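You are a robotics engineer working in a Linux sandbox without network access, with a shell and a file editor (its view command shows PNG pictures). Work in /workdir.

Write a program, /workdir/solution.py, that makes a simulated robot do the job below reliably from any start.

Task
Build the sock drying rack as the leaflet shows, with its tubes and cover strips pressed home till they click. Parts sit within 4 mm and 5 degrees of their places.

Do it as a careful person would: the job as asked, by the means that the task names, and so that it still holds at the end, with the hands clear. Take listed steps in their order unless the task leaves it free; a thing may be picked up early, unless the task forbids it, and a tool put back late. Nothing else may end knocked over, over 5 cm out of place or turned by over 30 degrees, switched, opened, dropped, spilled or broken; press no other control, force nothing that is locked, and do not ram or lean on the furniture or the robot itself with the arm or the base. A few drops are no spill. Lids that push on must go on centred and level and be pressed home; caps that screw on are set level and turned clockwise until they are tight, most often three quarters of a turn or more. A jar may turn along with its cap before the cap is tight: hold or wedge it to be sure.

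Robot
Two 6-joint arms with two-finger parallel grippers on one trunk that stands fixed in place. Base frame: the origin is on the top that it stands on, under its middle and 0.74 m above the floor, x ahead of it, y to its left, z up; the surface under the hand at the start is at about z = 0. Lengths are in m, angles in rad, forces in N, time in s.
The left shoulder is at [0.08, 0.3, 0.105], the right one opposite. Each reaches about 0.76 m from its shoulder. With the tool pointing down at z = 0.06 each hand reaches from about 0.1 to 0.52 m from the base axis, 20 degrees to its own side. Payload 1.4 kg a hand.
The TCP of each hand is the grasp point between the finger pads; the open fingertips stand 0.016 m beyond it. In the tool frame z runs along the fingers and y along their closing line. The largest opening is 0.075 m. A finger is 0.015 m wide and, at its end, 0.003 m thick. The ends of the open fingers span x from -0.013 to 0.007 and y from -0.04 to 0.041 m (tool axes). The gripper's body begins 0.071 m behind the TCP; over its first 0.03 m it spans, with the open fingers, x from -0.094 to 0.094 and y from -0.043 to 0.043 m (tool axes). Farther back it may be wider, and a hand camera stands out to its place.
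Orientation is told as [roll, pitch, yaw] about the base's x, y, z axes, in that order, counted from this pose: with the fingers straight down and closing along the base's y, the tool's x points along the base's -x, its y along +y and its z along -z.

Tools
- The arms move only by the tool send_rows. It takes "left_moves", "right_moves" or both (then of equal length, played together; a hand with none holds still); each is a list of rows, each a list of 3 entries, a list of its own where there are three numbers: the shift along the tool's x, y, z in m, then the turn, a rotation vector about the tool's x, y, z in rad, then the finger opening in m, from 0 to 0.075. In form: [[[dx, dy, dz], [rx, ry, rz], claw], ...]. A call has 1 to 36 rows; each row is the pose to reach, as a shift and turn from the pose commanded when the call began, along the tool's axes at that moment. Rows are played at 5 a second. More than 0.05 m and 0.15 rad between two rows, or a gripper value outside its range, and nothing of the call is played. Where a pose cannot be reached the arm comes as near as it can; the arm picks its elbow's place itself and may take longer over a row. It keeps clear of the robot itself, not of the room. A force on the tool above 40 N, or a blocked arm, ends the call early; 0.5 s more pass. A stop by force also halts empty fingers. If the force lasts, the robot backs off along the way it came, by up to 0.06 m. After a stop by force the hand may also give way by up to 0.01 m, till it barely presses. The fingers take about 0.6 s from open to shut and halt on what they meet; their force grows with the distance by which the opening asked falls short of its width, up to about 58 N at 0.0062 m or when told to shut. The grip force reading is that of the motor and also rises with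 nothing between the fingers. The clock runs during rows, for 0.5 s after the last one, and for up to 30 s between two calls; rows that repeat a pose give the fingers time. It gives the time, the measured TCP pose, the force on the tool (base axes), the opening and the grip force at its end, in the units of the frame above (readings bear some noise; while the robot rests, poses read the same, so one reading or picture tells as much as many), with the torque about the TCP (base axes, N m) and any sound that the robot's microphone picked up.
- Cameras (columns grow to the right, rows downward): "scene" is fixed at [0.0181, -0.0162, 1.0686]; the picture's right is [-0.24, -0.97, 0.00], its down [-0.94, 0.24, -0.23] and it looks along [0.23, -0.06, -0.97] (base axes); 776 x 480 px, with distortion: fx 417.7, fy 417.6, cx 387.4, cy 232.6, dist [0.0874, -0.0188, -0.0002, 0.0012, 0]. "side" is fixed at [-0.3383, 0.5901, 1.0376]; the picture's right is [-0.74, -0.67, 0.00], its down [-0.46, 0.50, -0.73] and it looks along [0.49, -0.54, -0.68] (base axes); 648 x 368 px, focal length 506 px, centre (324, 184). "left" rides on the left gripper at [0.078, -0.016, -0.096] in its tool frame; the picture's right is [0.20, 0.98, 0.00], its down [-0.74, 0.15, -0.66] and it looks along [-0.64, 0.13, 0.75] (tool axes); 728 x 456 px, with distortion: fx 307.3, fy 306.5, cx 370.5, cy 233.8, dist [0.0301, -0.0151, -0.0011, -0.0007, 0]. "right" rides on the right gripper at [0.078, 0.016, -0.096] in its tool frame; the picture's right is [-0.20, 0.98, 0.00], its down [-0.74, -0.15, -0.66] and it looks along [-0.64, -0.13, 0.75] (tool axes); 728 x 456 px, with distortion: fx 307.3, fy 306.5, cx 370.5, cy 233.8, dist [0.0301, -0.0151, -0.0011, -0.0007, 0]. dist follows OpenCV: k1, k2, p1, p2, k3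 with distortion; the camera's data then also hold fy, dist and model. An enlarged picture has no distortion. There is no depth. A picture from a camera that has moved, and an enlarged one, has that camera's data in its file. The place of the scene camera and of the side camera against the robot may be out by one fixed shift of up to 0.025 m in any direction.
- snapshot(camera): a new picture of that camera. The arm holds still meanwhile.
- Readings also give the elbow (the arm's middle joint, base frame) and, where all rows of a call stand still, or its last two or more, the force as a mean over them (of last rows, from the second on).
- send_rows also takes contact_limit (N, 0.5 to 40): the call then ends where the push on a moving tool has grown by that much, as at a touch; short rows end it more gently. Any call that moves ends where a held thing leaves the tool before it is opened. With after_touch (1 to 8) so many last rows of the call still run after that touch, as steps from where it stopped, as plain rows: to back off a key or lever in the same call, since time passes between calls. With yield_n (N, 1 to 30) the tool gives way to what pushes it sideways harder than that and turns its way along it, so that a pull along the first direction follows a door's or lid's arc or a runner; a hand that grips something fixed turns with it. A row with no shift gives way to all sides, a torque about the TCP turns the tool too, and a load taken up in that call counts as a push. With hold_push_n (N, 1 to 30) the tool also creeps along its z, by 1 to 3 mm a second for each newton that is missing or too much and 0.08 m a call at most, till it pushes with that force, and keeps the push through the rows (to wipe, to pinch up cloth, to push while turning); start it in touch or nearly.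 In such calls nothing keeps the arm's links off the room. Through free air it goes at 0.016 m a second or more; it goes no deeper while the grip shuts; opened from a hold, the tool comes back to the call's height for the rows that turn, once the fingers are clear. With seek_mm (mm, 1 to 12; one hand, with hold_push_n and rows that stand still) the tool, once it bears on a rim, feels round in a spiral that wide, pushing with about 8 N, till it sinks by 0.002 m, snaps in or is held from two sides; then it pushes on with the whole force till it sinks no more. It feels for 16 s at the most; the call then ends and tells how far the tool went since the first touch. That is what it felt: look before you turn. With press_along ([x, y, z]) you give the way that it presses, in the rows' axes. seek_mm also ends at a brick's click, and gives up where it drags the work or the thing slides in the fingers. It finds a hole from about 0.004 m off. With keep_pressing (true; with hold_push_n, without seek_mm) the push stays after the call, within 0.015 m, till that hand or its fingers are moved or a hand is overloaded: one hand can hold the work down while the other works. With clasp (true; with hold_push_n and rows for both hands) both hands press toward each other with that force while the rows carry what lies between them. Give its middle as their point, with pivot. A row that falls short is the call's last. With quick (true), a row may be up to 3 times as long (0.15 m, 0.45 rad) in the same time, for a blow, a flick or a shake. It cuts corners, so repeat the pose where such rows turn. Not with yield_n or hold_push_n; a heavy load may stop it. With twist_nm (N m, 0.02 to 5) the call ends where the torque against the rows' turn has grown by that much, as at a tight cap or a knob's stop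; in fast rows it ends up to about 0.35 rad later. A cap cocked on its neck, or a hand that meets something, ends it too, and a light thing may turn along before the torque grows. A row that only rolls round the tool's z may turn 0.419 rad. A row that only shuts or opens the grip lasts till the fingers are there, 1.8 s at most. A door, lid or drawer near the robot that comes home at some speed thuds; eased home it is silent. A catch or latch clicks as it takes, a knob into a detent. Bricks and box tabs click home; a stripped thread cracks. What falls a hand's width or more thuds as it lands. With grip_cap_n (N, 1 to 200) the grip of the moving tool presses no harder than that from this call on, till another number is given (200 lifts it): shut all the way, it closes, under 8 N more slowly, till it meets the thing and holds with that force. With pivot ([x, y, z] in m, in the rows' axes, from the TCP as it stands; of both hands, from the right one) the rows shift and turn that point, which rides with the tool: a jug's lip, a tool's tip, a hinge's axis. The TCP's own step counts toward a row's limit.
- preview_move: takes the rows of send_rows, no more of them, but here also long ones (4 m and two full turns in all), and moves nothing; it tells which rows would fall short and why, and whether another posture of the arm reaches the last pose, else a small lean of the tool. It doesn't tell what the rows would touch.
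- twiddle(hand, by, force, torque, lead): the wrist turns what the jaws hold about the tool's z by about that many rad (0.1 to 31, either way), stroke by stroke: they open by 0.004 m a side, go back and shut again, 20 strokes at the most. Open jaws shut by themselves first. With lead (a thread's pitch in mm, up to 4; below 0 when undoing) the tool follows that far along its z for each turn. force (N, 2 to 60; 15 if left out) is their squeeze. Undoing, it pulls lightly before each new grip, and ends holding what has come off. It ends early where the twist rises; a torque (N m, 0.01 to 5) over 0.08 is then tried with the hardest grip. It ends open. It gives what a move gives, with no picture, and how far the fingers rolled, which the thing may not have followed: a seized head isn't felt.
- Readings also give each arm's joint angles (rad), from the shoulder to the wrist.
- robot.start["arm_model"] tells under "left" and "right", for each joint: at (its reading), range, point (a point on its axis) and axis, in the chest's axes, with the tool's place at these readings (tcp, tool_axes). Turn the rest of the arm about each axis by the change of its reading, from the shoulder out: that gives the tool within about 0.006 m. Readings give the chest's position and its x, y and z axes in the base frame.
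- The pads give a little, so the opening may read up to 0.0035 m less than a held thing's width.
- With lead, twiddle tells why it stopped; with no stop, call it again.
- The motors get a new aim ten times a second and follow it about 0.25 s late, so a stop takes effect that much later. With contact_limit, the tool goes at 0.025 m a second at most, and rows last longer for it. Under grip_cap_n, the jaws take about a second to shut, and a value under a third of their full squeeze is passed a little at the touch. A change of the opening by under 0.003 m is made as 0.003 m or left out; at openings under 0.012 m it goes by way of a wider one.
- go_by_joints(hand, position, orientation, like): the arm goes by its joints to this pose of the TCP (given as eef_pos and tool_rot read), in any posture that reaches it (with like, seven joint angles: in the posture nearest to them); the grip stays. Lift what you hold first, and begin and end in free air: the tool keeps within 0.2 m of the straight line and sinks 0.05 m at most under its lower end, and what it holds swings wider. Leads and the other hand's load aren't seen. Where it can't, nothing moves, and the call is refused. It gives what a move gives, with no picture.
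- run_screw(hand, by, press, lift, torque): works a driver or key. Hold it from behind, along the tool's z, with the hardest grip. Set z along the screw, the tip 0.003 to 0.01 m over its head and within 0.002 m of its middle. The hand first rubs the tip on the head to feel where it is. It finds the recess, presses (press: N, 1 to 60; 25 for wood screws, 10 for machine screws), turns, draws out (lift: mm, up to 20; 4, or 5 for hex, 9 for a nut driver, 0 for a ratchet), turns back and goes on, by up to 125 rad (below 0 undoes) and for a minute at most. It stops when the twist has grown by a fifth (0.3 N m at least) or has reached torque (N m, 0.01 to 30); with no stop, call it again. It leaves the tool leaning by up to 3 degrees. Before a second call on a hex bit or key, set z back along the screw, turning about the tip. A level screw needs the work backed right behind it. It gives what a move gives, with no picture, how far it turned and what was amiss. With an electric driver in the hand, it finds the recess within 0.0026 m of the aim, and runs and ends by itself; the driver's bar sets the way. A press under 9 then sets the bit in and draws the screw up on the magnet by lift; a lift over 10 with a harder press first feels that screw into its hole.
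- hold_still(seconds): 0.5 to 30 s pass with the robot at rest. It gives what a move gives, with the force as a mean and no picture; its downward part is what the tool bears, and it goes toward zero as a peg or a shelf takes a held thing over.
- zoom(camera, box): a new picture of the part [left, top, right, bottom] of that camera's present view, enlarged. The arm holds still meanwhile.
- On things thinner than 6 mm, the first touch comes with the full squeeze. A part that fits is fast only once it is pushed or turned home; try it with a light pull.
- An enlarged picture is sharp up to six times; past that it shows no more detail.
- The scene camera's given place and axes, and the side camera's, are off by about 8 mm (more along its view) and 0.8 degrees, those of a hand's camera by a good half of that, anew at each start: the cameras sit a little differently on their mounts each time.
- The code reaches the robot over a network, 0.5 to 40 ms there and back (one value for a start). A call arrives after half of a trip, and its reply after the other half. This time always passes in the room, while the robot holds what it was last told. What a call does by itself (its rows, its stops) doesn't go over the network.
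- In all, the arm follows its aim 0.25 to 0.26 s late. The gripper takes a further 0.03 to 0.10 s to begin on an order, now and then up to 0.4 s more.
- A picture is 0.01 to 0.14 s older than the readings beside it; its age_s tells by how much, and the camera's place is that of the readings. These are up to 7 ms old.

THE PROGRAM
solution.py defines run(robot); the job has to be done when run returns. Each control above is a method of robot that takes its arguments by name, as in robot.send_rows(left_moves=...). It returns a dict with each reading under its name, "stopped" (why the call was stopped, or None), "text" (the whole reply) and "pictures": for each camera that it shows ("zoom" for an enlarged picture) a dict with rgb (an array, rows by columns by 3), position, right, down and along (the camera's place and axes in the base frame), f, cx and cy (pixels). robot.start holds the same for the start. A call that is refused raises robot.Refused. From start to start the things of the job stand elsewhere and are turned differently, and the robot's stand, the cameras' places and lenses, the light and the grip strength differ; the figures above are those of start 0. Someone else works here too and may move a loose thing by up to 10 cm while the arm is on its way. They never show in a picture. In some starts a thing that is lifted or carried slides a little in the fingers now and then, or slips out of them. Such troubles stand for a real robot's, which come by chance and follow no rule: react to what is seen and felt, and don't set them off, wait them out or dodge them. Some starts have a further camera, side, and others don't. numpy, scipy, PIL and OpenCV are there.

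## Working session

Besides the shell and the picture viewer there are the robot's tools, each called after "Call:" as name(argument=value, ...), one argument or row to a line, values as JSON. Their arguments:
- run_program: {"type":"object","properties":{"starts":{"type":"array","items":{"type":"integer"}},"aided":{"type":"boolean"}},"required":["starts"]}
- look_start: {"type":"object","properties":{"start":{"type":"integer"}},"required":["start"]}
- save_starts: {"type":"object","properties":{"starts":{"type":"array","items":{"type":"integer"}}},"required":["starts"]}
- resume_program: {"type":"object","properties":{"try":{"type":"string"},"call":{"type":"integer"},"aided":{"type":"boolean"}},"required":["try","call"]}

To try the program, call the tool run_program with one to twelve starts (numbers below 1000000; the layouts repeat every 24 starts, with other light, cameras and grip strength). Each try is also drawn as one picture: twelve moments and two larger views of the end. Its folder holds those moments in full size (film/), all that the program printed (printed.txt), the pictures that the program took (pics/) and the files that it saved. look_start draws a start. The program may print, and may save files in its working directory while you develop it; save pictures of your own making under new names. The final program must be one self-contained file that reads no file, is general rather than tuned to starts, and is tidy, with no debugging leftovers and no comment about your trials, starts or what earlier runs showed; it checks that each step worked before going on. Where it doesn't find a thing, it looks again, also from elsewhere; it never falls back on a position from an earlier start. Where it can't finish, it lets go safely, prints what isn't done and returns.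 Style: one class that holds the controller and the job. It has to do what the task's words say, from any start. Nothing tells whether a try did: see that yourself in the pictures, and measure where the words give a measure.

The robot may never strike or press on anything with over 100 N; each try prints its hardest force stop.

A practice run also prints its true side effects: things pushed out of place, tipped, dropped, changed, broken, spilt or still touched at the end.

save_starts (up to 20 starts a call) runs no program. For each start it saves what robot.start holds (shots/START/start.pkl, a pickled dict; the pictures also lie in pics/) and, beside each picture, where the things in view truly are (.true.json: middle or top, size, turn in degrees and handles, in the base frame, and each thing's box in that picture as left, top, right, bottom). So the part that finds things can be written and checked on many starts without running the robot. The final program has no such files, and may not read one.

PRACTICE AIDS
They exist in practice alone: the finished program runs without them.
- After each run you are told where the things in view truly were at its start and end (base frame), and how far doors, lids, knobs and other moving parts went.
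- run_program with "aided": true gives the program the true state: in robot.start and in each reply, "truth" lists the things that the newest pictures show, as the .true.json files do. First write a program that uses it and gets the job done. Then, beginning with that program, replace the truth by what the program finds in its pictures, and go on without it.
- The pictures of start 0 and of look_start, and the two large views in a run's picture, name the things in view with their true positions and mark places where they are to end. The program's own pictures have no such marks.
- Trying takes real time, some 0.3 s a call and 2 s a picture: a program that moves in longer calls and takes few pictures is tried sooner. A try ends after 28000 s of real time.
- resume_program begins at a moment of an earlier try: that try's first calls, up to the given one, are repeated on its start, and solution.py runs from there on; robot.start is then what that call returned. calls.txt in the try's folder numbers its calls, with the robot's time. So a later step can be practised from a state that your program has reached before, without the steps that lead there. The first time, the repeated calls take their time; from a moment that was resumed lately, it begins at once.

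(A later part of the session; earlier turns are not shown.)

```bash
cd /workdir && cat src/kin.py src/shapes.py
```

```text
"""Builds the sock drying rack: four tubes, two rails, six rods and two cover strips, in that order.

All poses are found by fitting edge models of the parts to the pictures. The same fits
calibrate the cameras and the arms, whose readings alone are too coarse for the push fits.
"""

import contextlib
import itertools
import re
from types import SimpleNamespace

import cv2
import numpy as np
from scipy.optimize import least_squares, linear_sum_assignment
from scipy.spatial import ConvexHull
from scipy.spatial.transform import Rotation

# ---------------------------------------------------------------- poses

EX, EY, UP = np.eye(3)
TOOL_DOWN = np.diag([-1.0, 1.0, -1.0, 1.0])


def unit(v):
    v = np.asarray(v, float)
    return v / np.maximum(np.linalg.norm(v, axis=-1, keepdims=True), 1e-12)


def shifted(offset):
    offset = np.asarray(offset, float)
    T = np.tile(np.eye(4), offset.shape[:-1] + (1, 1))
    T[..., :3, 3] = offset
    return T


def turned(axis, angle):
    """Rotation about coordinate axis 0, 1 or 2, for one angle or an array of them."""
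    i, j = (axis + 1) % 3, (axis + 2) % 3
    T = np.tile(np.eye(4), np.shape(angle) + (1, 1))
    T[..., i, i] = T[..., j, j] = np.cos(angle)
    T[..., j, i] = np.sin(angle)
    T[..., i, j] = -T[..., j, i]
    return T


def inv(T):
    return np.linalg.inv(T)


def apply(T, points):
    return np.asarray(points, float) @ T[:3, :3].T + T[:3, 3]


def twist(T):
    """Shift and rotation vector of a pose, or of an array of poses."""
    return np.concatenate([T[..., :3, 3], Rotation.from_matrix(T[..., :3, :3]).as_rotvec()], -1)


def untwist(v):
    T = shifted(v[..., :3])
    T[..., :3, :3] = Rotation.from_rotvec(v[..., 3:]).as_matrix()
    return T


def spread(shift, turn):
    """Standard deviations of a pose, from millimetres and degrees along its own axes."""
    return np.r_[np.broadcast_to(shift, 3) * 1e-3, np.radians(np.broadcast_to(turn, 3))]


def read_pose(reply, hand):
    turn = Rotation.from_euler("xyz", reply[hand + "_tool_rot"]).as_rotvec()
    return untwist(np.r_[reply[hand + "_eef_pos"], turn]) @ TOOL_DOWN


def camera_pose(picture):
    T = shifted(picture["position"])
    T[:3, :3] = np.array([picture["right"], picture["down"], picture["along"]]).T
    return untwist(twist(T))


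# ---------------------------------------------------------------- arm model

ARM_FOOT = {"left": (0.06, 0.3, 0.105), "right": (0.06, -0.3, 0.105)}
JOINT_AXES = (2, 1, 1, 1, 0, 2)  # yaw, shoulder, elbow, wrist pitch, wrist side, roll
JOINT_PLACES = ((0, 0, 0), (0.02, 0, 0), (0, 0, 0.264), (-0.06, 0, 0.245), (0, 0, 0.0741), (0, 0, 0))
TCP_OFFSET = np.array([0.044, 0.0, 0.1661])
Q_LOW = np.array([-2.58, -1.0, 0.4, -1.532, -1.35, -2.055])
Q_HIGH = np.array([2.58, 2.05, 3.0, 1.532, 1.35, 2.055])
FRICTION = np.array([0.008, 0.018, 0.02, 0.02, 0.02, 0.015])  # rad by which a joint stops short
STIFFNESS = np.array([80.0, 80.0, 80.0, 10.0, 10.0, 10.0])  # N m per rad
MASSES = ((1, 1.47, (0, 0, 0.13)), (2, 0.98, (-0.054, 0, 0.12)), (4, 0.85, (0, 0, -0.01)), (5, 0.6, (0, 0, 0.07)))


def link_frames(q):
    """The frames of the six links and of the tool, relative to the arm's foot."""
    q = np.asarray(q, float)
    frames, T = [], np.eye(4)
    for i, (axis, place) in enumerate(zip(JOINT_AXES, JOINT_PLACES)):
        joint = turned(axis, q[..., i])
        joint[..., :3, 3] = place
        T = T @ joint
        frames.append(T)
    return np.stack(frames + [T @ shifted(TCP_OFFSET)], -3)


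def joint_angles(T):
    """The posture for tool poses given relative to the arm's foot; NaN where out of reach."""
    wrist = T[..., :3, 3] - T[..., :3, :3] @ TCP_OFFSET
    yaw = np.arctan2(wrist[..., 1], wrist[..., 0])
    L = turned(2, -yaw) @ T
    pitch = np.arctan2(L[..., 0, 2], L[..., 2, 2]) % (2 * np.pi)
    out = np.hypot(wrist[..., 0], wrist[..., 1]) - 0.02 - 0.0741 * np.sin(pitch)
    high = wrist[..., 2] - 0.0741 * np.cos(pitch)
    upper, fore = 0.264, np.hypot(0.245, 0.06)
    cosine = (out ** 2 + high ** 2 - upper ** 2 - fore ** 2) / (2 * upper * fore)
    bend = np.where(np.abs(cosine) <= 1, np.arccos(np.clip(cosine, -1, 1)), np.nan)
    shoulder = np.arctan2(out, high) - np.arctan2(fore * np.sin(bend), upper + fore * cosine)
    elbow = bend + np.arctan2(0.06, 0.245)
    return np.stack([yaw, shoulder, elbow, pitch - shoulder - elbow,
                     -np.arcsin(np.clip(L[..., 1, 2], -1, 1)), np.arctan2(L[..., 1, 0], L[..., 1, 1])], -1)


def joint_torques(frames, point, force):
    """What a force at a point asks of each joint."""
    axes = np.stack([frames[..., i, :3, axis] for i, axis in enumerate(JOINT_AXES)], -2)
    return np.sum(axes * np.cross(point[..., None, :] - frames[..., :6, :3, 3], force), -1)


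def gravity_torques(q):
    frames = link_frames(q)
    return sum(joint_torques(frames, frames[..., link, :3, :] @ np.r_[centre, 1], -9.81 * mass * UP)
               * (np.arange(6) <= link) for link, mass, centre in MASSES)


def headroom(q):
    """How far postures are from the nearest joint limit; negative beyond it."""
    return np.nan_to_num(np.minimum(q - Q_LOW, Q_HIGH - q).min(-1), nan=-1.0)


# An arm's errors: joint offsets, sag per N m of gravity, pose of its foot, pose of its tool.
ERROR_MEAN = np.r_[np.zeros(6), 0, 0.001, 0.001, 0.006, 0.006, 0, np.zeros(12)]
ERROR_SPREAD = np.r_[0.012, 0.015, 0.02, 0.03, 0.035, 0.05, 1e-4, 0.001, 0.0015, 0.005, 0.006, 1e-4,
                     spread((20, 20, 3), (0.5, 0.8, 1.2)), spread(1.2, 0.3)]


def true_frames(hand, errors, q):
    """Where the links and the tool really are for motor angles q."""
    offsets, sag, foot, tool = errors.reshape(4, 6)
    frames = shifted(ARM_FOOT[hand]) @ untwist(foot) @ link_frames(q + offsets + sag * gravity_torques(q))
    frames[..., 6, :, :] = frames[..., 6, :, :] @ untwist(tool)
    return frames


def motor_angles(hand, errors, T):
    """The motor angles that really bring the tool to T."""
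    offsets, sag, foot, tool = errors.reshape(4, 6)
    q = joint_angles(inv(shifted(ARM_FOOT[hand]) @ untwist(foot)) @ T @ inv(untwist(tool))) - offsets
    return q - sag * gravity_torques(q)


def fit_arm_errors(hand, sightings):
    """The errors that best explain where the tool was seen in various postures."""
    q, seen, covariance = (np.array(column) for column in zip(*sightings))
    whiten = inv(np.linalg.cholesky(covariance + np.diag(spread(0.5, 0.12) ** 2)))

    def misfit(x):
        model = true_frames(hand, ERROR_MEAN + x * ERROR_SPREAD, q)[:, 6]
        off = np.einsum("nij,nj->ni", whiten, twist(inv(seen) @ model))
        return np.r_[(off / (1 + np.sum(off ** 2, 1, keepdims=True) / 20) ** 0.3).ravel(), x]

    return ERROR_MEAN + least_squares(misfit, np.zeros(24), ftol=1e-4, max_nfev=30).x * ERROR_SPREAD


# ---------------------------------------------------------------- shapes of the parts

SOCKET_X, SOCKET_Y, SOCKET_TOP, TRAY_FLOOR = 0.112, 0.076, 0.0333, 0.006
TUBE_R, TUBE_LENGTH = 0.008, 0.16
HALF_BAR, HALF_WIDTH, PEG_X, STRIP_TOP = 0.1075, 0.010, 0.0991, 0.0098
RAIL_UNDER, RAIL_NOTCH, RAIL_TOP, PEG_TOP = 0.0168, 0.0278, 0.039, 0.046
ROD_R, HALF_ROD = 0.005, 0.1312
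NOTCHES = (np.arange(6) - 2.5) * 0.034
HOLDER_SLOTS = (np.arange(4) - 1.5) * 0.06
SOCKETS = list(itertools.product((-SOCKET_X, SOCKET_X), (-SOCKET_Y, SOCKET_Y)))
TEAL, YELLOW, WHITE, WOOD, DARK, GREY, STEEL, UNSEEN = range(8)


def ring(centre, axis, radius, count):
    """Points of a circle and its tangents there."""
    axis = unit(axis)
    u = unit(np.cross(axis, np.eye(3)[np.argmin(np.abs(axis))]))
    angle = np.arange(count)[:, None] * 2 * np.pi / count
    spokes = np.cos(angle) * u + np.sin(angle) * np.cross(axis, u)
    return np.asarray(centre) + radius * spokes, np.cross(axis, spokes)


def along(a, b, spacing):
    """Evenly spread points between two ends."""
    a, b = np.asarray(a, float), np.asarray(b, float)
    count = max(1, round(np.linalg.norm(b - a) / spacing))
    return a + (np.arange(count)[:, None] + 0.5) / count * (b - a)


def edge(points, tangents, colour, radius=0.0):
    """Edge samples; with a radius they lie on the outline of a cylinder round these points."""
    rows = np.c_[points, np.broadcast_to(tangents, points.shape), np.tile([radius, colour], (len(points), 1))]
    return [("edges", rows)]


def line(a, b, colour, spacing=0.004, radius=0.0):
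    return edge(along(a, b, spacing), unit(np.subtract(b, a)), colour, radius)


def circle(centre, axis, radius, colour, count=16):
    return edge(*ring(centre, axis, radius, count), colour)


def hull(corners, colour=UNSEEN):
    """A convex solid, which hides what is behind it."""
    corners = np.asarray(corners, float)
    centre = (corners.min(0) + corners.max(0)) / 2
    return [("solids", SimpleNamespace(planes=np.unique(ConvexHull(corners).equations.round(6), axis=0),
                                       centre=centre, radius=np.linalg.norm(corners - centre, axis=1).max(),
                                       colour=colour))]


def corners_of(low, high):
    return np.array(list(itertools.product(*zip(low, high))), float)


def box(low, high, colour, spacing):
    corners = corners_of(low, high)
    return sum((line(a, b, colour, spacing) for a, b in itertools.combinations(corners, 2)
                if np.count_nonzero(a != b) == 1), hull(corners, colour))


def cylinder(a, b, radius, colour, spacing=0.004, rims=(0, 1), count=16):
    axis = np.subtract(b, a)
    pieces = hull(np.vstack([ring(end, axis, radius, 14)[0] for end in (a, b)]), colour)
    pieces += line(a, b, colour, spacing, radius) + line(a, b, colour, spacing, -radius)
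    return sum((circle((a, b)[end], axis, radius, colour, count) for end in rims), pieces)


def bulk(low, high, radius=0.0):
    """A box, grown by a radius, that the arms keep clear of."""
    return [("bulk", np.r_[np.add(low, high) / 2, np.abs(np.subtract(high, low)) / 2, radius])]


def make_shape(pieces):
    def every(name):
        return [value for key, value in pieces if key == name]
    return SimpleNamespace(edges=np.vstack(every("edges") + [np.zeros((0, 8))]), solids=every("solids"),
                           bulk=np.reshape(every("bulk"), (-1, 7)))


def base_shape():
    pieces = hull(corners_of((-0.14, -0.105, 0), (0.14, 0.105, TRAY_FLOOR)))
    pieces += bulk((-0.14, -0.105, 0), (0.14, 0.105, TRAY_FLOOR))
    for s in (-1, 1):
        for rim in (((s * 0.136, -0.1, 0), (s * 0.14, 0.1, 0.016)), ((-0.135, s * 0.101, 0), (0.135, s * 0.105, 0.016))):
            pieces += hull(corners_of(*rim)) + bulk(*rim)
    for x, y in SOCKETS:
        pieces += cylinder((x, y, TRAY_FLOOR), (x, y, SOCKET_TOP), 0.014, TEAL, 0.003, count=32)
        pieces += bulk((x - 0.01, y - 0.01, 0), (x + 0.01, y + 0.01, SOCKET_TOP - 0.004), 0.004)
    return make_shape(pieces)


def tube_shape():
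    pieces = cylinder((0, 0, 0.0015), (0, 0, TUBE_LENGTH - 0.0015), TUBE_R, STEEL, 0.003, rims=())
    for z in (0, TUBE_LENGTH):
        pieces += circle((0, 0, z), UP, TUBE_R - 0.0012, STEEL)
    return make_shape(pieces + bulk((0, 0, 0.006), (0, 0, TUBE_LENGTH - 0.006), TUBE_R))


def rail_shape():
    pieces = hull(corners_of((-HALF_BAR, -HALF_WIDTH, RAIL_UNDER), (HALF_BAR, HALF_WIDTH, RAIL_NOTCH)), TEAL)
    pieces += bulk((-HALF_BAR, -HALF_WIDTH, RAIL_UNDER), (HALF_BAR, HALF_WIDTH, RAIL_TOP))
    outline, bevel, half_notch = [], 0.0018, 0.0056
    for a, b in zip(np.r_[-HALF_BAR, NOTCHES + half_notch], np.r_[NOTCHES - half_notch, HALF_BAR]):
        tooth = [(a, RAIL_NOTCH), (a, RAIL_TOP - bevel), (a + bevel, RAIL_TOP),
                 (b - bevel, RAIL_TOP), (b, RAIL_TOP - bevel), (b, RAIL_NOTCH)]
        pieces += hull([(x, y, z) for x, z in tooth for y in (-HALF_WIDTH, HALF_WIDTH)], TEAL)
        outline += tooth
    outline[0], outline[-1] = (-HALF_BAR, RAIL_UNDER), (HALF_BAR, RAIL_UNDER)
    for (x0, z0), (x1, z1) in zip(outline, outline[1:] + outline[:1]):
        pieces += line((x0, -HALF_WIDTH, z0), (x0, HALF_WIDTH, z0), TEAL, 0.007)
        if np.hypot(x1 - x0, z1 - z0) > 2 * bevel:
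            pieces += sum((line((x0, y, z0), (x1, y, z1), TEAL) for y in (-HALF_WIDTH, HALF_WIDTH)), [])
    for s in (-1, 1):
        pieces += cylinder((s * SOCKET_Y, 0, 0), (s * SOCKET_Y, 0, RAIL_UNDER), 0.0135, TEAL, count=24)
        pieces += bulk((s * SOCKET_Y - 0.012, -0.012, 0), (s * SOCKET_Y + 0.012, 0.012, RAIL_UNDER))
        pieces += cylinder((s * PEG_X, 0, RAIL_TOP), (s * PEG_X, 0, PEG_TOP), 0.0028, TEAL, rims=(1,), count=10)
        pieces += bulk((s * PEG_X, 0, RAIL_TOP), (s * PEG_X, 0, PEG_TOP - 0.002), 0.003)
    return make_shape(pieces)


def rod_shape():
    neck = HALF_ROD - 0.0064
    pieces = cylinder((-neck, 0, 0), (neck, 0, 0), ROD_R, WHITE, 0.008, rims=())
    for s in (-1, 1):
        pieces += cylinder((s * neck, 0, 0), (s * HALF_ROD, 0, 0), 0.0072, WHITE, 0.003)
    return make_shape(pieces + bulk((-neck, 0, 0), (neck, 0, 0), ROD_R))


def strip_shape():
    ends = (-HALF_BAR, -HALF_WIDTH, 0), (HALF_BAR, HALF_WIDTH, STRIP_TOP)
    pieces = box(*ends, YELLOW, 0.003) + bulk(*ends)
    for s in (-1, 1):
        pieces += circle((s * PEG_X, 0, STRIP_TOP), UP, 0.0035, YELLOW)
    return make_shape(pieces)


def holder_shape():
    ends = (-0.115, -0.03, 0), (0.115, 0.03, 0.032)
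    return make_shape(box(*ends, WOOD, 0.006) + bulk(*ends))


def rest_shape():
    pieces = bulk((-0.08, -0.1075, 0), (0.08, 0.1075, 0.008))
    return make_shape(sum((bulk((s * 0.055, -0.1075, 0), (s * 0.075, 0.1075, 0.025)) for s in (-1, 1)), pieces))


def leaflet_shape():
    """The leaflet leans back from its lower edge, which lies along x; its back is toward +y."""
    return make_shape(sum((bulk((-0.22, 0.5 * z, 0), (0.22, 0.2, z + 0.045)) for z in np.arange(0, 0.26, 0.045)), []))


def body_shape():
    """The arms' feet and the camera's pole."""
    pieces = bulk((-0.01, 0, 0), (-0.01, 0, 1.5), 0.04) + bulk((-0.01, 0, 0), (-0.01, 0, 0.02), 0.06)
    for x, y, z in ARM_FOOT.values():
        pieces += bulk((x, y, 0), (x + 0.005, y, z), 0.05) + bulk((x - 0.038, y - 0.1, 0), (x + 0.038, y + 0.1, 0.02))
    return make_shape(pieces)


def room_shape():
    """The table and the wall behind it."""
    return make_shape(bulk((-2, -2, -1), (2, 2, -0.002)) + bulk((0.76, -2, 0), (1, 2, 2)))


def finger_shape(side):
    """A finger, in the tool's frame when the hand is shut."""
    outline = np.array([(-43.3, 0.9, -31.7), (-15.5, -0.9, -0.9), (-3.4, -0.9, 12.7), (6.5, -0.8, 13),
                        (7.5, 1.6, 12.9), (7.7, 6.3, -14.1), (8, 20.9, -50)])
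    waist = [(8, 0.3, -14), (-27.3, -0.1, -14), (-26, 5, -14), outline[5]]
    root = [(9, 3, -60), (8, 21, -60), (-66, 2.5, -57), (-66, 20, -57), outline[0], outline[6]]
    heel = [(x, y, z) for y in (4, 22) for x, z in ((-48, -36), (-96, -52), (-96, -60), (-48, -60))]
    scale = np.array([1, side, 1]) * 1e-3
    pieces = sum((hull(np.array(part) * scale, DARK) for part in ([*outline[1:5], *waist], waist + root, heel)), [])
    return make_shape(sum((line(a * scale, b * scale, DARK, 0.0025) for a, b in zip(outline, outline[1:])), pieces))


def link_shapes(eye):
    """What hides the view on each link of an arm, and on its tool with the camera at `eye`."""
    extents = {0: [((-0.04, -0.04, -0.105), (0.05, 0.04, 0.04))],
               1: [((-0.035, -0.04, 0), (0.035, 0.04, 0.3))],
               2: [((-0.095, -0.05, -0.04), (0.035, 0.05, 0.08)), ((-0.09, -0.036, 0.08), (-0.03, 0.036, 0.28))],
               3: [((-0.08, -0.036, -0.03), (0.035, 0.036, 0.11))],
               6: [((-0.096, -0.048, -0.088), (0.008, 0.048, -0.06)), ((-0.092, -0.032, -0.2), (-0.012, 0.032, -0.088)),
                   ((-0.02, eye[1] - 0.008, -0.125), (0.07, eye[1] + 0.008, -0.108)),
                   (eye + (-0.01, -0.016, -0.03), eye + (0.028, 0.016, 0.008))]}
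    return {link: make_shape(sum((hull(corners_of(*ends)) for ends in boxes), [])) for link, boxes in extents.items()}


SHAPES = {"base": base_shape(), "tube": tube_shape(), "rail": rail_shape(), "rod": rod_shape(),
          "strip": strip_shape(), "holder": holder_shape(), "rest": rest_shape(), "leaflet": leaflet_shape(),
          "body": body_shape(), "room": room_shape()}
SERIALS = itertools.count()


def make_thing(kind, local, parent=None, play=None, shape=None):
    """Something rigid, placed in its parent's frame; `play` tells how far that may be wrong."""
    return SimpleNamespace(serial=next(SERIALS), kind=kind, local=local, parent=parent, play=play,
                           shape=shape or SHAPES.get(kind), seat=None, clicks=0, failures=0)


BODY, ROOM = make_thing("body", np.eye(4)), make_thing("room", np.eye(4))


def where(thing):
    return thing.local if thing.parent is None else where(thing.parent) @ thing.local


def put(thing, world_pose, parent, play):
    thing.local = world_pose.copy() if parent is None else inv(where(parent)) @ world_pose
    thing.parent, thing.play = parent, play


def lineage(thing):
    return [thing] + (lineage(thing.parent) if thing.parent else [])


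def bounds(thing, margin=0.0):
    rows = thing.shape.bulk
    reach = rows[:, 3:6] + rows[:, 6:] + margin
    return (rows[:, :3] - reach).min(0), (rows[:, :3] + reach).max(0)


def extent(things, margin=0.0):
    """World points that enclose the things."""
    return np.vstack([apply(where(thing), corners_of(*bounds(thing, margin))) for thing in things])


def covers(thing, point):
    """Whether a point lies within a thing's outline, seen along the thing's z."""
    return np.all(np.abs(apply(inv(where(thing)), point))[:2] < bounds(thing, 0.004)[1][:2])


def make_kit():
    """All the things of the job, not yet placed."""
    base, rest, holder = (make_thing(kind, np.eye(4)) for kind in ("base", "rest", "holder"))
    return ([base] + [make_thing(kind, np.eye(4)) for kind in ("rail", "rail", "strip", "strip")] + [rest, holder]
            + [make_thing("rod", shifted((0, y, 0.023)), rest) for y in NOTCHES]
            + [make_thing("tube", shifted((x, 0, 0.005)), holder) for x in HOLDER_SLOTS])


def make_seats(base):
    """The places of all parts on the base, in the leaflet's order."""
    rail_z = TRAY_FLOOR + TUBE_LENGTH - 0.016
    across = turned(2, np.pi / 2)
    poses = {"tube": [shifted((x, y, TRAY_FLOOR)) for x, y in SOCKETS],
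             "rail": [shifted((x, 0, rail_z)) @ across for x in (-SOCKET_X, SOCKET_X)],
             "rod": [shifted((0, y, rail_z + RAIL_NOTCH + ROD_R)) for y in NOTCHES],
             "strip": [shifted((x, 0, rail_z + RAIL_TOP)) @ across for x in (-SOCKET_X, SOCKET_X)]}
    return {kind: [make_thing("seat", pose, base) for pose in poses[kind]] for kind in poses}


def make_arm(hand, start):
    """What is known of an arm: its posture, its calibration and the things that ride on it."""
    eye = inv(read_pose(start, hand)) @ camera_pose(start["pictures"][hand])
    links = {i: make_thing("link", np.eye(4), shape=shape) for i, shape in link_shapes(eye[:3, 3]).items()}
    tool = links[6]
    arm = SimpleNamespace(hand=hand, links=links, tool=tool, camera=make_thing(hand, eye, tool, spread(3, 0.4)),
                          fingers=[make_thing("finger", np.eye(4), tool, shape=finger_shape(side)) for side in (-1, 1)],
                          grip=make_thing("grip", np.eye(4), tool), errors=ERROR_MEAN, bias=np.eye(4), sightings=[],
                          load=None, opening=0.075, in_step=True)
    read_arm(arm, start)
    arm.command = arm.q
    return arm


def read_arm(arm, reply):
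    arm.q = joint_angles(inv(shifted(ARM_FOOT[arm.hand])) @ read_pose(reply, arm.hand))
    arm.gap = reply[arm.hand + "_finger_gap"]
    frames = true_frames(arm.hand, arm.errors, arm.q)
    for i, link in arm.links.items():
        link.local = frames[i]
    arm.tool.local = frames[6] @ arm.bias
    for side, finger in zip((-1, 1), arm.fingers):
        finger.local = shifted(side * arm.gap / 2 * EY)
```

```bash
cd /workdir && cat src/vision.py
```

```text
# ---------------------------------------------------------------- seeing

def ramp(x, low, high):
    return np.clip((x - low) / (high - low), 0, 1)


def table_colour(picture):
    """The colour that the wooden top has in this camera."""
    pixels = picture["rgb"][::4, ::4].reshape(-1, 3) + 1.0
    red, warm = np.log(pixels[:, 0] / pixels[:, 1]), np.log(pixels[:, 1] / pixels[:, 2])
    wooden = (red > 0.12) & (red < 0.48) & (warm > 0.2) & (warm < 0.65)
    pixels = pixels[wooden] if wooden.sum() > 50 else pixels
    return np.median(pixels[pixels[:, 1] >= np.percentile(pixels[:, 1], 40)], 0)


def likeness(rgb, colour):
    """How much pixels, given relative to the table's colour, look like a material (0 to 1)."""
    log = np.log(np.maximum(rgb, 1e-3))
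    green, warm, light = log[..., 1] - log[..., 0], log[..., 1] - log[..., 2], log[..., 1]
    if colour == TEAL:
        return ramp(green + 0.5 * warm, 0.16, 0.34) * ramp(green, 0.15, 0.25)
    if colour == YELLOW:
        return ramp(warm + 0.4 * light, 0.18, 0.36) * ramp(warm, 0.05, 0.15) * ramp(green, -0.4, -0.3)
    if colour == WHITE:
        lit = ramp(light - 1.5 * warm, 0.25, 0.55) * ramp(warm, 0.02, -0.08)
        return np.maximum(lit, 0.5 * ramp(green - warm, 0.2, 0.35) * ramp(light, -0.6, -0.3)) * ramp(green, 0.45, 0.35)
    if colour == WOOD:
        return ramp(light + 3 * green, -0.4, -0.7) * ramp(green, 0.05, -0.03) * ramp(green, -0.55, -0.4)
    if colour == DARK:
        return ramp(light, -0.3, -0.55) * ramp(green, 0.5, 0.35)
    if colour == GREY:
        return ramp(green - warm, 0.22, 0.4) * ramp(light, 0.35, 0.15)
    return np.ones_like(light)


def make_view(picture, camera):
    """A picture, prepared for fitting, with the camera (a thing) that took it."""
    rgb = cv2.GaussianBlur(picture["rgb"].astype(np.float32), (0, 0), 0.8)
    return SimpleNamespace(camera=camera, rgb=(rgb + 8) / (np.float32(camera.table) + 8),
                           size=np.array(rgb.shape[1::-1]), centre=np.array([picture["cx"], picture["cy"]]),
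                           focal=np.array([picture["f"], picture.get("fy", picture["f"])]),
                           lens=np.asarray(picture.get("dist", np.zeros(5)), float))


def project(view, points):
    """Pixels and depths of world points."""
    local = apply(inv(where(view.camera)), points)
    depth = local[..., 2]
    x, y = np.moveaxis(local[..., :2], -1, 0) / np.maximum(depth, 1e-3)
    k1, k2, p1, p2, k3 = view.lens
    r2 = np.minimum(x * x + y * y, 2.5)
    gain = 1 + r2 * (k1 + r2 * (k2 + r2 * k3)) + 2 * np.clip(p1 * y + p2 * x, -0.01, 0.01)
    return np.stack([x * gain + p2 * r2, y * gain + p1 * r2], -1) * view.focal + view.centre, depth


def in_picture(view, pixels, depth):
    return (depth > 0.02) & np.all((pixels > 3) & (pixels < view.size - 4), axis=-1)


def colours_at(view, pixels):
    return cv2.remap(view.rgb, pixels.astype(np.float32), None, cv2.INTER_LINEAR, borderMode=cv2.BORDER_REPLICATE)


def cast(things, eye, targets):
    """Distance to, and colour of, what the rays from the eye through the targets meet first."""
    rays = unit(targets - eye)
    reach, colour = np.full(len(rays), np.inf), np.full(len(rays), UNSEEN)
    for thing in things:
        T = where(thing)
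        local_eye, local_rays = apply(inv(T), eye), rays @ T[:3, :3]
        for solid in thing.shape.solids:
            way = solid.centre - local_eye
            outside = way @ way - solid.radius ** 2
            near = np.flatnonzero(local_rays @ way > (np.sqrt(outside) if outside > 0 else -np.inf))
            if len(near):
                slope = local_rays[near] @ solid.planes[:, :3].T
                slope[np.abs(slope) < 1e-9] = 1e-9
                cut = -(solid.planes @ np.r_[local_eye, 1]) / slope
                entry, leave = np.where(slope < 0, cut, -np.inf).max(1), np.where(slope > 0, cut, np.inf).min(1)
                first = (entry > 0) & (entry < leave) & (entry < reach[near])
                reach[near[first]], colour[near[first]] = entry[first], solid.colour
    return reach, colour


def keep_samples(group, which):
    for name in ("points", "tangents", "across", "colours", "outline"):
        setattr(group, name, getattr(group, name)[which])
    return group


def edges_in_picture(view, thing):
    """The group of a thing's edge samples that fall into a view, in the thing's frame."""
    rows = thing.shape.edges
    points, tangents, radii = rows[:, :3], rows[:, 3:6], rows[:, 6:7]
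    eye = apply(inv(where(thing)), where(view.camera)[:3, 3])
    across = unit(np.cross(tangents, points - eye))
    toward = np.cross(tangents, across)
    lean = np.clip(np.abs(radii) / np.maximum(np.sum((eye - points) * toward, 1, keepdims=True), 1e-6), 0, 1)
    points = points + radii * np.sqrt(1 - lean ** 2) * across + np.abs(radii) * lean * toward
    group = SimpleNamespace(view=view, thing=thing, points=points, tangents=tangents, across=across,
                            colours=rows[:, 7].astype(int), outline=np.zeros(len(rows), bool))
    return keep_samples(group, in_picture(view, *project(view, apply(where(thing), points))))


def visible_edges(view, things, occluders):
    """Groups of edge samples that nothing hides; `outline` marks those that border another colour."""
    eye = where(view.camera)[:3, 3]
    groups = [g for g in (edges_in_picture(view, thing) for thing in things) if len(g.points)]
    if not groups:
        return []
    targets = []
    for g in groups:
        T = where(g.thing)
        gap = np.maximum(0.0008, 1.5 * np.linalg.norm(apply(T, g.points) - eye, axis=1) / view.focal[0])[:, None]
        targets.append(np.stack([apply(T, g.points + k * gap * g.across) for k in (0, -1, 1)], 1))
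    cuts = np.cumsum([len(t) for t in targets])[:-1]
    hits = [np.split(column.reshape(-1, 3), cuts) for column in cast(occluders, eye, np.vstack(targets).reshape(-1, 3))]
    for g, target, reach, colour in zip(groups, targets, *hits):
        ahead = np.linalg.norm(target[:, :1] - eye, axis=2) - reach
        own = colour[:, 1:] == g.colours[:, None]
        hidden = (ahead[:, 0] > 0.0015) | np.any(~own & (ahead[:, 1:] > 0.004), axis=1)
        g.outline = own[:, 0] != own[:, 1]
        g.across = np.where(own[:, :1], g.across, -g.across)
        keep_samples(g, ~hidden & own.any(1))
    return [g for g in groups if len(g.points)]


def locate_samples(g):
    """Projects a group's samples; their normals point out of the thing."""
    g.world = apply(where(g.thing), g.points)
    steps = apply(where(g.thing), g.points + 1e-4 * np.array([g.tangents, g.across]))
    g.pixels, depth = project(g.view, g.world)
    g.depth = np.maximum(depth, 0.01)
    tangent, outward = project(g.view, steps)[0] - g.pixels
    normals = unit(tangent)[:, ::-1] * [1, -1]
    g.normals = normals * np.where(np.sum(normals * outward, 1) < 0, -1, 1)[:, None]
    g.noise = np.hypot(0.4, 0.00015 * g.view.focal[0] / g.depth)


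def sample_slopes(g, free):
    """Pixels by which each sample moves along its normal per small motion of each free thing."""
    camera = where(g.view.camera)
    local = apply(inv(camera), g.world)
    slope = np.c_[g.normals, -np.sum(g.normals * local[:, :2], 1) / g.depth]
    slope = slope * (g.view.focal[0] / g.depth)[:, None] @ camera[:3, :3].T
    J = np.zeros((len(local), 6 * len(free)))
    seen, seeing = lineage(g.thing), lineage(g.view.camera)
    for i, thing in enumerate(free):
        sign = (thing in seen) - (thing in seeing)
        if sign:
            T = where(thing)
            J[:, 6 * i:6 * i + 6] = sign * np.c_[slope @ T[:3, :3], np.cross(g.world - T[:3, 3], slope) @ T[:3, :3]]
    return J


def match_samples(g, reach):
    """Finds each sample's edge in the picture, within `reach` pixels along its normal."""
    step = np.maximum(reach / 11, 0.7)[:, None]
    offsets = np.arange(-14, 15) * step
    rgb = colours_at(g.view, g.pixels[:, None] + offsets[..., None] * g.normals[:, None])
    change = np.linalg.norm(rgb[:, 2:] - rgb[:, :-2], axis=2)
    before, peak, after = change[:, 1:-3], change[:, 2:-2], change[:, 3:-1]
    contrast = peak / (0.3 + rgb[:, 3:-3].mean(2))
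    like = np.ones(offsets.shape)
    for colour in np.unique(g.colours):
        like[g.colours == colour] = likeness(rgb[g.colours == colour], colour)
    inner, outer = like[:, :-6], like[:, 6:]
    plain = (~g.outline | (g.colours == STEEL))[:, None]
    fitting = np.where(plain, np.maximum(inner, outer), inner * (1 - 0.9 * outer))
    offsets = offsets[:, 3:-3]
    score = fitting * contrast / (contrast + 0.08) * (contrast > 0.035) * (peak >= before) * (peak > after)
    score *= np.exp(-0.7 * (offsets / reach[:, None]) ** 2) * (np.abs(offsets) <= reach[:, None])
    best = np.arange(len(score)), score.argmax(1)
    bend = np.minimum(before[best] - 2 * peak[best] + after[best], -1e-6)
    g.miss = offsets[best] + np.clip(0.5 * (before[best] - after[best]) / bend, -0.5, 0.5) * step[:, 0]
    g.found = score[best] > 0.12


def fit_edges(views, things, free, occluders, rounds=9):
    """Moves the free things, within their play, till the edges of `things` match the views."""
    priors = np.array([thing.local for thing in free])
    play = np.concatenate([thing.play for thing in free])
    for k, share in enumerate(np.r_[np.geomspace(2.5, 0.1, rounds - 2), 0, 0]):
        if k % 3 == 0 or k == rounds - 2:
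            groups = [g for view in views for g in visible_edges(view, things, occluders)]
        rows = [np.zeros((0, len(play) + 1))]
        for g in groups:
            locate_samples(g)
            J = sample_slopes(g, free)
            doubt = np.minimum(share * np.linalg.norm(J * play, axis=1), 90)
            match_samples(g, np.maximum(doubt, 6 * g.noise))
            close = doubt * g.depth / g.view.focal[0] < 0.002
            noise = np.hypot(g.noise, doubt / 6) * np.where(g.outline, 1, 1.5)
            rows.append((np.c_[J, g.miss] / noise[:, None])[g.found & (g.outline | close)])
        rows = np.vstack(rows)
        J, miss = rows[:, :-1], rows[:, -1]
        drift = twist(inv(priors) @ np.array([thing.local for thing in free])).ravel()
        step = np.zeros(len(play))
        for _ in range(5):
            weight = 0.2 / (1 + ((miss - J @ step) / 2.5) ** 2) ** 2
            information = (J.T * weight) @ J + np.diag(play ** -2.0)
            step = np.linalg.solve(information, J.T @ (weight * miss) - drift / play ** 2)
        for thing, motion in zip(free, step.reshape(-1, 6)):
            thing.local = thing.local @ untwist(motion)
    return SimpleNamespace(views=views, groups=groups, free=free, covariance=inv(information))


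def support(fit, things=None, camera=None):
    """The share of the outline samples that lie on an edge of the picture, and their count."""
    hits = [g.found[g.outline] for g in fit.groups
            if (things is None or g.thing in things) and (camera is None or camera is g.view.camera)]
    hits = np.concatenate(hits + [np.zeros(0, bool)])
    return hits.sum() / max(len(hits), 1), len(hits)


def covariance_of(fit, thing):
    i = 6 * fit.free.index(thing)
    return fit.covariance[i:i + 6, i:i + 6]


def motions(x=0, y=0, z=0, pitch=0, yaw=0):
    """A grid of small motions, out to so many millimetres and degrees."""
    limits, steps = spread((x, y, z), (0, pitch, yaw)), spread(2.5, 1.5)
    ranges = [np.arange(-count, count + 1) * step for count, step in zip(np.round(limits / steps), steps)]
    return untwist(np.stack(np.meshgrid(*ranges), -1).reshape(-1, 6))


def align(views, things, mover, candidates, occluders):
    """Gives `mover` that motion which lays the most of the things' outline on borders of their colour."""
    moves = np.float32(where(mover) @ candidates @ inv(where(mover)))
    score = -2 * np.linalg.norm(twist(candidates) / spread(30, 15), axis=1)
    for g in (g for view in views for g in visible_edges(view, things, occluders) if g.outline.any()):
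        keep_samples(g, g.outline)
        sides = apply(where(g.thing), g.points + np.multiply.outer((-0.002, 0.002), g.across)).reshape(-1, 3)
        pixels, depth = project(g.view, np.float32(sides) @ moves[:, :3, :3].transpose(0, 2, 1) + moves[:, None, :3, 3])
        inner, outer = np.split(colours_at(g.view, pixels), 2, axis=1)
        contrast = np.linalg.norm(inner - outer, axis=2) ** 2 * in_picture(g.view, pixels, depth)[:, :len(g.points)]
        score += np.sum(likeness(inner, g.colours[0]) * contrast / (contrast + 0.04), axis=1)
    mover.local = mover.local @ candidates[score.argmax()]


MAP_STEP = 0.0025
MAP_X, MAP_Y = np.arange(-0.12, 0.8, MAP_STEP), np.arange(-1.05, 1.05, MAP_STEP)


def top_map(view, height):
    """The picture as seen from straight above on a level plane, and which cells it covers."""
    x, y = np.meshgrid(MAP_X, MAP_Y, indexing="ij")
    pixels, depth = project(view, np.stack([x, y, np.full_like(x, height)], -1))
    return colours_at(view, pixels), in_picture(view, pixels, depth)


def match_bars(view, colour, height, length, width, rows=(0,), count=6):
    """The likeliest places (score, x, y, heading) for parallel bars of one colour lying level."""
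    rgb, covered = top_map(view, height)
    like = np.float32(likeness(rgb, colour) * covered)
    half = int(np.hypot(length / 2, width / 2 + max(rows)) / MAP_STEP) + 6
    dx, dy = np.mgrid[-half:half + 1, -half:half + 1] * MAP_STEP
    best, headings = np.full(like.shape, -1, np.float32), np.zeros(like.shape)
    for heading in np.radians(np.arange(0, 180, 3.0)):
        u, v = dx * np.cos(heading) + dy * np.sin(heading), dy * np.cos(heading) - dx * np.sin(heading)
        beside = np.min([np.abs(v - row) for row in rows], 0) - width / 2
        beyond = np.abs(u) - length / 2
        out = np.maximum(beside, beyond)
        inside = ramp(out, 0.001, -0.001)
        border = ramp(out, 0.001, 0.004) * (out < 0.012) * np.where(beside < 0, 4, 1)
        score = cv2.filter2D(like, -1, np.float32(inside / inside.sum() - border / border.sum()),
                             borderType=cv2.BORDER_CONSTANT)
        headings[score > best] = heading
        best = np.maximum(best, score)
    places = []
    for _ in range(count):
        i, j = np.unravel_index(best.argmax(), best.shape)
        places.append((best[i, j], MAP_X[i], MAP_Y[j], headings[i, j]))
        dx, dy, heading = MAP_X[:, None] - MAP_X[i], MAP_Y - MAP_Y[j], headings[i, j]
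        best[(np.abs(dx * np.cos(heading) + dy * np.sin(heading)) < 0.7 * length)
             & (np.abs(dy * np.cos(heading) - dx * np.sin(heading)) < 0.8 * width + 0.006)] = -1
    return places


def leaflet_pose(view, base_centre):
    """Where the leaflet stands behind the base: a wide pale patch with bare wood in front of it and beside it."""
    rgb, covered = top_map(view, 0.01)
    pale = np.float32(np.where(covered, np.maximum(likeness(rgb, GREY), likeness(rgb, WHITE)), 0.5))
    behind, beside = np.mgrid[-24:25, -100:101] * MAP_STEP
    inside = (behind >= 0) & (np.abs(beside) < 0.215)
    around = (behind > -0.025) & ~inside
    score = cv2.filter2D(pale, -1, np.float32(inside / inside.sum() - around / around.sum()))
    score[(MAP_X[:, None] < base_centre[0] + 0.1) | (np.abs(MAP_Y - base_centre[1]) > 0.3)] = -1
    i, j = np.unravel_index(score.argmax(), score.shape)
    return shifted((MAP_X[i] - 0.015, MAP_Y[j], 0)) @ turned(2, -np.pi / 2)
```

```bash
cd /workdir && cat src/plan.py
```

```text
# ---------------------------------------------------------------- planning

def chain(*beads):
    """Spheres (x, y, z, radius); between two given ones comes the count of steps from one to the next."""
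    steps = [np.linspace(a, b, count + 1)[1:] for a, count, b in zip(beads[::2], beads[1::2], beads[2::2])]
    return np.vstack([beads[0], *steps])


def bar_grasps(height, offsets):
    """Tool poses across a lying bar, and how awkward each is."""
    offset, tilt = (grid.ravel() for grid in np.meshgrid(offsets, np.radians(np.arange(-30, 46, 7.5))))
    poses = shifted(np.outer(offset, EX) + height * UP) @ turned(1, -tilt) @ TOOL_DOWN
    return poses, ((offset - 0.01) / 0.06) ** 2 + (tilt / 0.7) ** 2


def tube_grasps():
    height, tilt = (grid.ravel() for grid in np.meshgrid((0.085, 0.1, 0.12, 0.14), np.radians(np.arange(15, 70, 9))))
    poses = shifted(np.outer(height, UP)) @ turned(1, -tilt) @ TOOL_DOWN
    return poses, ((height - 0.085) / 0.06) ** 2 + ((tilt - 0.6) / 0.5) ** 2


def fingertip_poses():
    """Tool poses that put the lowest corner of the shut fingertips on a spot."""
    tilt, roll = (np.radians(grid.ravel()) for grid in np.meshgrid(np.arange(5, 56, 5), np.arange(-135, 181, 45)))
    corners = np.outer(0.0015 + 0.004 * np.cos(roll), EX) + 0.0145 * UP
    return turned(1, -tilt) @ TOOL_DOWN @ turned(2, roll) @ shifted(-corners), (tilt / 0.6) ** 2 + (roll / 3) ** 2


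def either_way(axis, turns):
    """The given turns of a part, each also with its ends swapped about that axis."""
    return np.concatenate([turns, turned(axis, np.pi) @ turns])


def handling(width, opening, depth, grasps, alike, beads, ends, leeway=(0,)):
    """How a kind of part is handled: `depth` is how far it goes into its seat, `alike` are the turns
    that leave it looking the same, and `leeway` the steps by which the hand may be askew where reach is short."""
    return SimpleNamespace(width=width, opening=opening, depth=depth, grasps=grasps[0], awkward=grasps[1],
                           alike=alike, beads=np.vstack(beads), ends=np.array(ends, float), leeway=np.array(leeway))


SPINS = np.radians(np.arange(0, 360, 12))
LEEWAY = range(-4, 5)
HANDLING = {
    "tube": handling(0.016, 0.046, 0.028, tube_grasps(), either_way(0, turned(2, SPINS)),
                     [chain((0, 0, 0.008, TUBE_R), 9, (0, 0, 0.152, TUBE_R))], [(0, 0, 0), (0, 0, 0.06)]),
    "rail": handling(0.02, 0.042, 0.017, bar_grasps(0.033, np.linspace(-0.08, 0.08, 9)), either_way(2, [np.eye(4)]),
                     [chain((-0.1, 0, 0.029, 0.012), 12, (0.1, 0, 0.029, 0.012)),
                      chain((-SOCKET_Y, 0, 0.012, 0.014), 1, (SOCKET_Y, 0, 0.012, 0.014))],
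                     [(-SOCKET_Y, 0, 0), (SOCKET_Y, 0, 0)], LEEWAY),
    "rod": handling(0.01, 0.028, 0.012, bar_grasps(0.006, (-0.085, -0.06, -0.03, 0, 0.03, 0.06, 0.085)), either_way(2, turned(0, SPINS)),
                    [chain((-0.126, 0, 0, 0.006), 18, (0.126, 0, 0, 0.006))], [(-SOCKET_X, 0, 0), (SOCKET_X, 0, 0)]),
    "strip": handling(0.02, 0.042, 0.008, bar_grasps(0.0175, np.linspace(-0.08, 0.08, 9)), either_way(2, [np.eye(4)]),
                      [chain((-0.103, y, 0.005, 0.005), 12, (0.103, y, 0.005, 0.005)) for y in (-0.005, 0.005)],
                      [(-PEG_X, 0, 0), (PEG_X, 0, 0)], LEEWAY)}
HANDLING["tube"].alike[len(SPINS):, 2, 3] = TUBE_LENGTH
HANDLING["spot"] = handling(0, 0, 0.006, fingertip_poses(), turned(2, SPINS), [(0, 0, 0.005, 0)], [(0, 0, 0)])
HOVER = 0.008  # gap under a part while it is lined up with its seat
LEAST_OUTREACH = 0.045
SLANTS = (0, 0.07, 0.14, 0.21, 0.28)
PRESSES = (14, 22, 28, 34)  # N, tried in turn till a part clicks

LINK_BEADS = {1: chain((0, 0, 0.17, 0.04), 2, (0, 0, 0.27, 0.045)),
              2: chain((-0.03, 0, 0.02, 0.07), 1, (-0.06, 0, 0.1, 0.04), 3, (-0.06, 0, 0.245, 0.045)),
              3: chain((-0.02, 0, 0.07, 0.06))}
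PALM_BEADS = np.vstack([chain((-0.05, 0, -0.18, 0.045), 2, (-0.05, 0, -0.11, 0.042))]
                       + [chain((-0.084, y, -0.076, 0.016), 3, (-0.004, y, -0.076, 0.016)) for y in (-0.032, 0, 0.032)])
FINGER_BEADS = chain((-0.002, 0, -0.05, 0.0105), 4, (0.004, 0, -0.014, 0.0035), 4, (0.005, 0, 0.013, 0.002), 1,
                     (-0.003, 0, 0.013, 0.002), 4, (-0.025, 0, -0.016, 0.003), 3, (-0.045, 0, -0.043, 0.008), 3,
                     (-0.088, 0, -0.059, 0.009))


def arm_beads(arm, q, gap, load=None):
    """Centres and radii of spheres that fill an arm in the postures q; `load` holds more, in the tool's frame."""
    fingers = [FINGER_BEADS + np.outer(gap / 2 + FINGER_BEADS[:, 3], (0, side, 0, 0)) for side in (-1, 1)]
    eye = arm.camera.local[:3, 3]
    camera = chain((0, eye[1], -0.116, 0.013), 2, (0.05, eye[1], -0.116, 0.013), 1, (*(eye + (0.009, 0, -0.011)), 0.03))
    sets = [*LINK_BEADS.items(), (6, np.vstack([PALM_BEADS, camera, *fingers]))] + ([] if load is None else [(6, load)])
    frames = true_frames(arm.hand, arm.errors, q)
    centres = [beads[..., :3] @ frames[:, link, :3, :3].transpose(0, 2, 1) + frames[:, link, None, :3, 3]
               for link, beads in sets]
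    radii = [beads.reshape(-1, *beads.shape[-2:])[0, :, 3] for _, beads in sets]
    return np.float32(np.concatenate(centres, 1)), np.float32(np.concatenate(radii))


def load_beads(kind, grasps):
    """The spheres of a held part in the tool's frame."""
    beads = HANDLING[kind].beads
    placed = np.c_[beads[:, :3], np.ones(len(beads))] @ np.swapaxes(inv(grasps), -1, -2)
    placed[..., 3] = beads[:, 3]
    return placed


def obstacles_of(things, other_arm=None):
    """The rounded boxes that an arm has to keep clear of."""
    boxes = [(where(thing) @ shifted(row[:3]), row[3:]) for thing in things for row in thing.shape.bulk]
    if other_arm:
        centres, radii = arm_beads(other_arm, other_arm.q[None], 0)
        boxes += [(shifted(centre), (0, 0, 0, r + 0.02)) for centre, r in zip(centres[0], radii) if r > 0.02]
        boxes += [(where(other_arm.tool) @ shifted((-0.04, 0, -0.04)), (0.05, 0.05, 0.05, 0.02))]
    frames, sizes = np.float32(inv([T for T, _ in boxes])), np.float32([size for _, size in boxes])
    return SimpleNamespace(turns=frames[:, :3, :3].transpose(1, 2, 0).copy(), shifts=frames[:, :3, 3].T,
                           halves=sizes[:, :3].T, radii=sizes[:, 3])


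def clearance(arm, q, gap, load, obstacles):
    """The least distance, in each posture, to the obstacles and from the hand to the upper arm."""
    centres, radii = arm_beads(arm, q, gap, load)
    nearest = []
    for points in np.array_split(centres.reshape(-1, 3), 1 + centres.size // 6000):
        squares = sum(np.maximum(np.abs(points @ turn + shift) - half, 0) ** 2
                      for turn, shift, half in zip(obstacles.turns, obstacles.shifts, obstacles.halves))
        nearest.append((np.sqrt(squares) - obstacles.radii).min(1))
    upper, hand = slice(len(LINK_BEADS[1])), slice(sum(map(len, LINK_BEADS.values())), None)
    own = np.linalg.norm(centres[:, hand, None] - centres[:, None, upper], axis=3) - radii[hand, None] - radii[upper]
    return np.minimum((np.concatenate(nearest).reshape(len(q), -1) - radii).min(1), own.min((1, 2)))


def outreach(q):
    """How far the wrist stands out from the arm's upright axis; near it, the arm's yaw is ill defined."""
    wrist = link_frames(q)[..., 4, :, 3]
    return wrist[..., 0] * np.cos(q[..., 0]) + wrist[..., 1] * np.sin(q[..., 0])


def posture(arm, T):
    return motor_angles(arm.hand, arm.errors, T @ inv(arm.bias))


def easy_posture(arm, T):
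    """Postures that bring the TCP to T, with the fingers swung outward as far as the wrist's limit demands."""
    T = T.copy()
    out = T[..., :3, 3] - T[..., :3, :3] @ TCP_OFFSET - ARM_FOOT[arm.hand]
    yaw = np.arctan2(out[..., 1], out[..., 0])
    for _ in range(9):
        q = posture(arm, T)
        excess = np.nan_to_num(np.maximum(q[..., 3] - Q_HIGH[3], (Q_LOW[2] - q[..., 2]) / 3) + 0.04, nan=0.15)
        if np.all(excess < 0.002):
            break
        swing = turned(2, yaw) @ turned(1, -0.8 * np.clip(excess, 0, 0.25)) @ turned(2, -yaw)
        T[..., :3, :3] = (swing @ T)[..., :3, :3]
    return q


def stations(kind, T):
    """Where the tool passes when it takes or sets down a part at T: empty, there, hovering, and clear above."""
    depth = HANDLING[kind].depth
    between_fingers = unit(UP - T[..., :3, 1] * T[..., 2:3, 1])
    away = T @ shifted((0, 0, -0.055)) if kind == "tube" else shifted(0.045 * between_fingers) @ T
    return away, T, shifted((depth + HOVER) * UP) @ T, shifted((depth + 0.035) * UP) @ T


def press_offset(arm, q, point, force, slant=0.0):
    """By how much the motors' aim has to lead the posture q for the tool to press down at a point.
    With a slant, that share of the force goes outward, away from the arm's foot."""
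    outward = turned(2, q[..., 0])[..., :3, 0]
    push = force * (slant * outward - UP)[..., None, :]
    return joint_torques(true_frames(arm.hand, arm.errors, q), point, push) * (1 / STIFFNESS + ERROR_MEAN[6:12])


def press_costs(arm, q):
    """For each slant: how hard it is to press from the postures q; inf where the robot would not take such an aim."""
    tips, costs = true_frames(arm.hand, arm.errors, q)[:, 6, :3, 3], []
    for slant in SLANTS:
        aim = q + press_offset(arm, q, tips, PRESSES[-2], slant)
        taken = (headroom(aim) > 0) & (outreach(aim) > 0.7 * LEAST_OUTREACH)
        taken &= clearance(arm, aim, 0.02, None, obstacles_of([BODY])) > 0.025
        costs.append(np.where(taken, (np.abs(aim - q)[:, 3:].max(1) / 0.35) ** 2 + 15 * slant, np.inf))
    return np.array(costs)


def visit_costs(arm, kind, poses, grasps, obstacles, seating):
    """How hard it is to take or seat a part at poses, given in rows with one for each grasp; inf if impossible."""
    T = (poses @ grasps).reshape(-1, 4, 4)
    costs = np.full(len(T), np.inf)
    able = np.flatnonzero(headroom(joint_angles(inv(shifted(ARM_FOOT[arm.hand])) @ T)) > -0.1)
    away, at, hover, above = stations(kind, T[able])
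    q = np.array([easy_posture(arm, away), posture(arm, at), posture(arm, hover), easy_posture(arm, above)])
    room = headroom(q[1:3]).min(0)
    good = (room > 0.04) & (headroom(q).min(0) > 0.01) & (outreach(q).min(0) > LEAST_OUTREACH)
    able, q, room = able[good], q[:, good], room[good]
    if len(able):
        how, load = HANDLING[kind], load_beads(kind, grasps[able % len(grasps)])
        space = np.min([clearance(arm, q[0], how.opening, None, obstacles) - 0.006,
                        clearance(arm, q[1], how.opening, None, obstacles),
                        clearance(arm, q[3], how.width, load, obstacles) - 0.006], 0)
        stretch = ramp(q[1, :, 2], 1.0, 0.4) + ramp(np.abs(q[1, :, 4]), 0.7, 1.3) + ramp(outreach(q[1]), 0.13, 0.04)
        stretch += ramp(clearance(arm, q[1], how.opening, None, obstacles_of([BODY])), 0.04, 0.015) * 1.5
        costs[able] = np.where(space > 0.0005, 3 * ramp(space, 0.012, 0) ** 3 + 2 * ramp(room, 0.2, 0.04) ** 2
                               + 2 * stretch ** 2, np.inf)
        if seating and kind in ("tube", "spot"):
            costs[able] += np.minimum(press_costs(arm, q[1]).min(0), np.inf if kind == "spot" else 8)
    return costs.reshape(len(poses), -1)


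def best_visits(arm, kind, pose, grasps, obstacles, seating=False):
    """For each grasp: the least cost of a visit to a part at that pose, and the turn of the part that gives it.
    Where reach is short, a bar is seated leaning over, or taken askew so that the fingers swing it round."""
    how = HANDLING[kind]
    if seating:
        askew = turned(0, np.outer(0.07 * how.leeway, np.ones(len(grasps))))
    else:
        askew = shifted(grasps[:, :3, 3]) @ turned(2, 0.17 * how.leeway)[:, None] @ shifted(-grasps[:, :3, 3])
    turns = (how.alike[:, None, None] @ askew).reshape(-1, *grasps.shape)
    steps = np.tile(np.abs(how.leeway), len(how.alike))[:, None]
    costs = visit_costs(arm, kind, pose @ turns, grasps, obstacles, seating) + 2 * (steps > 0) + 0.6 * steps ** 2
    return costs.min(0), turns[costs.argmin(0), np.arange(len(grasps))]


LEVERS = np.array([0.4, 0.4, 0.35, 0.25, 0.2, 0.12])  # m that the hand moves per rad of each joint


def span(a, b):
    return np.linalg.norm((b - a) * LEVERS, axis=-1)


def find_route(start, goal, space_at, rng):
    """Postures from start to goal with free straight moves between them (two random trees), or None."""
    ends = np.array([start, goal])
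    least = space_at(ends)
    least = np.minimum(0.7 * least, least - 0.002)

    def free(a, b):
        q = np.linspace(a, b, 2 + int(span(a, b) / 0.012))
        return np.all(space_at(q) >= np.minimum((least + 0.12 * span(ends, q[:, None])).min(1), 0.035))

    trees = [[[start]], [[goal]]]
    route = [start, goal] if free(start, goal) else None
    for attempt in range(1500):
        if route:
            return shorten(route, free, rng)
        side = attempt % 2
        aim = start + rng.uniform() * (goal - start) + rng.normal((0, -0.25, -0.25, 0, 0, 0), 0.25 + attempt / 1500)
        branch = min(trees[side], key=lambda path: span(path[-1], aim))
        step = (aim - branch[-1]) * min(1, rng.uniform(0.03, 0.25) / span(branch[-1], aim))
        node = np.clip(branch[-1] + step, Q_LOW + 0.05, Q_HIGH - 0.05)
        if free(branch[-1], node):
            trees[side].append(branch + [node])
            other = min(trees[1 - side], key=lambda path: span(path[-1], node))
            if free(node, other[-1]):
                route = (branch + [node] + other[::-1])[::-1 if side else 1]
    return None


def shorten(route, free, rng):
    for _ in range(12):
        i, j = np.sort(rng.integers(len(route), size=2))
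        if j > i + 1 and free(route[i], route[j]):
            route = route[:i + 1] + route[j:]
    return route


def paced(a, b, step=0.04):
    """Postures for the rows from a to b, easing in and out, with the tool moving by at most `step` a row."""
    for count in range(1, 400):
        share = (1 - np.cos(np.linspace(0, np.pi, count + 1))) / 4 + np.linspace(0, 0.5, count + 1)
        q = a + share[:, None] * (b - a)
        tool = link_frames(q)[:, 6]
        moves = np.linalg.norm(twist(inv(tool[:-1]) @ tool[1:]).reshape(-1, 2, 3), axis=2)
        if np.all(moves < (step, 3.1 * step)) and np.abs(np.diff(q, axis=0)).max() < 4 * step:
            break
    return list(q[1:])
```

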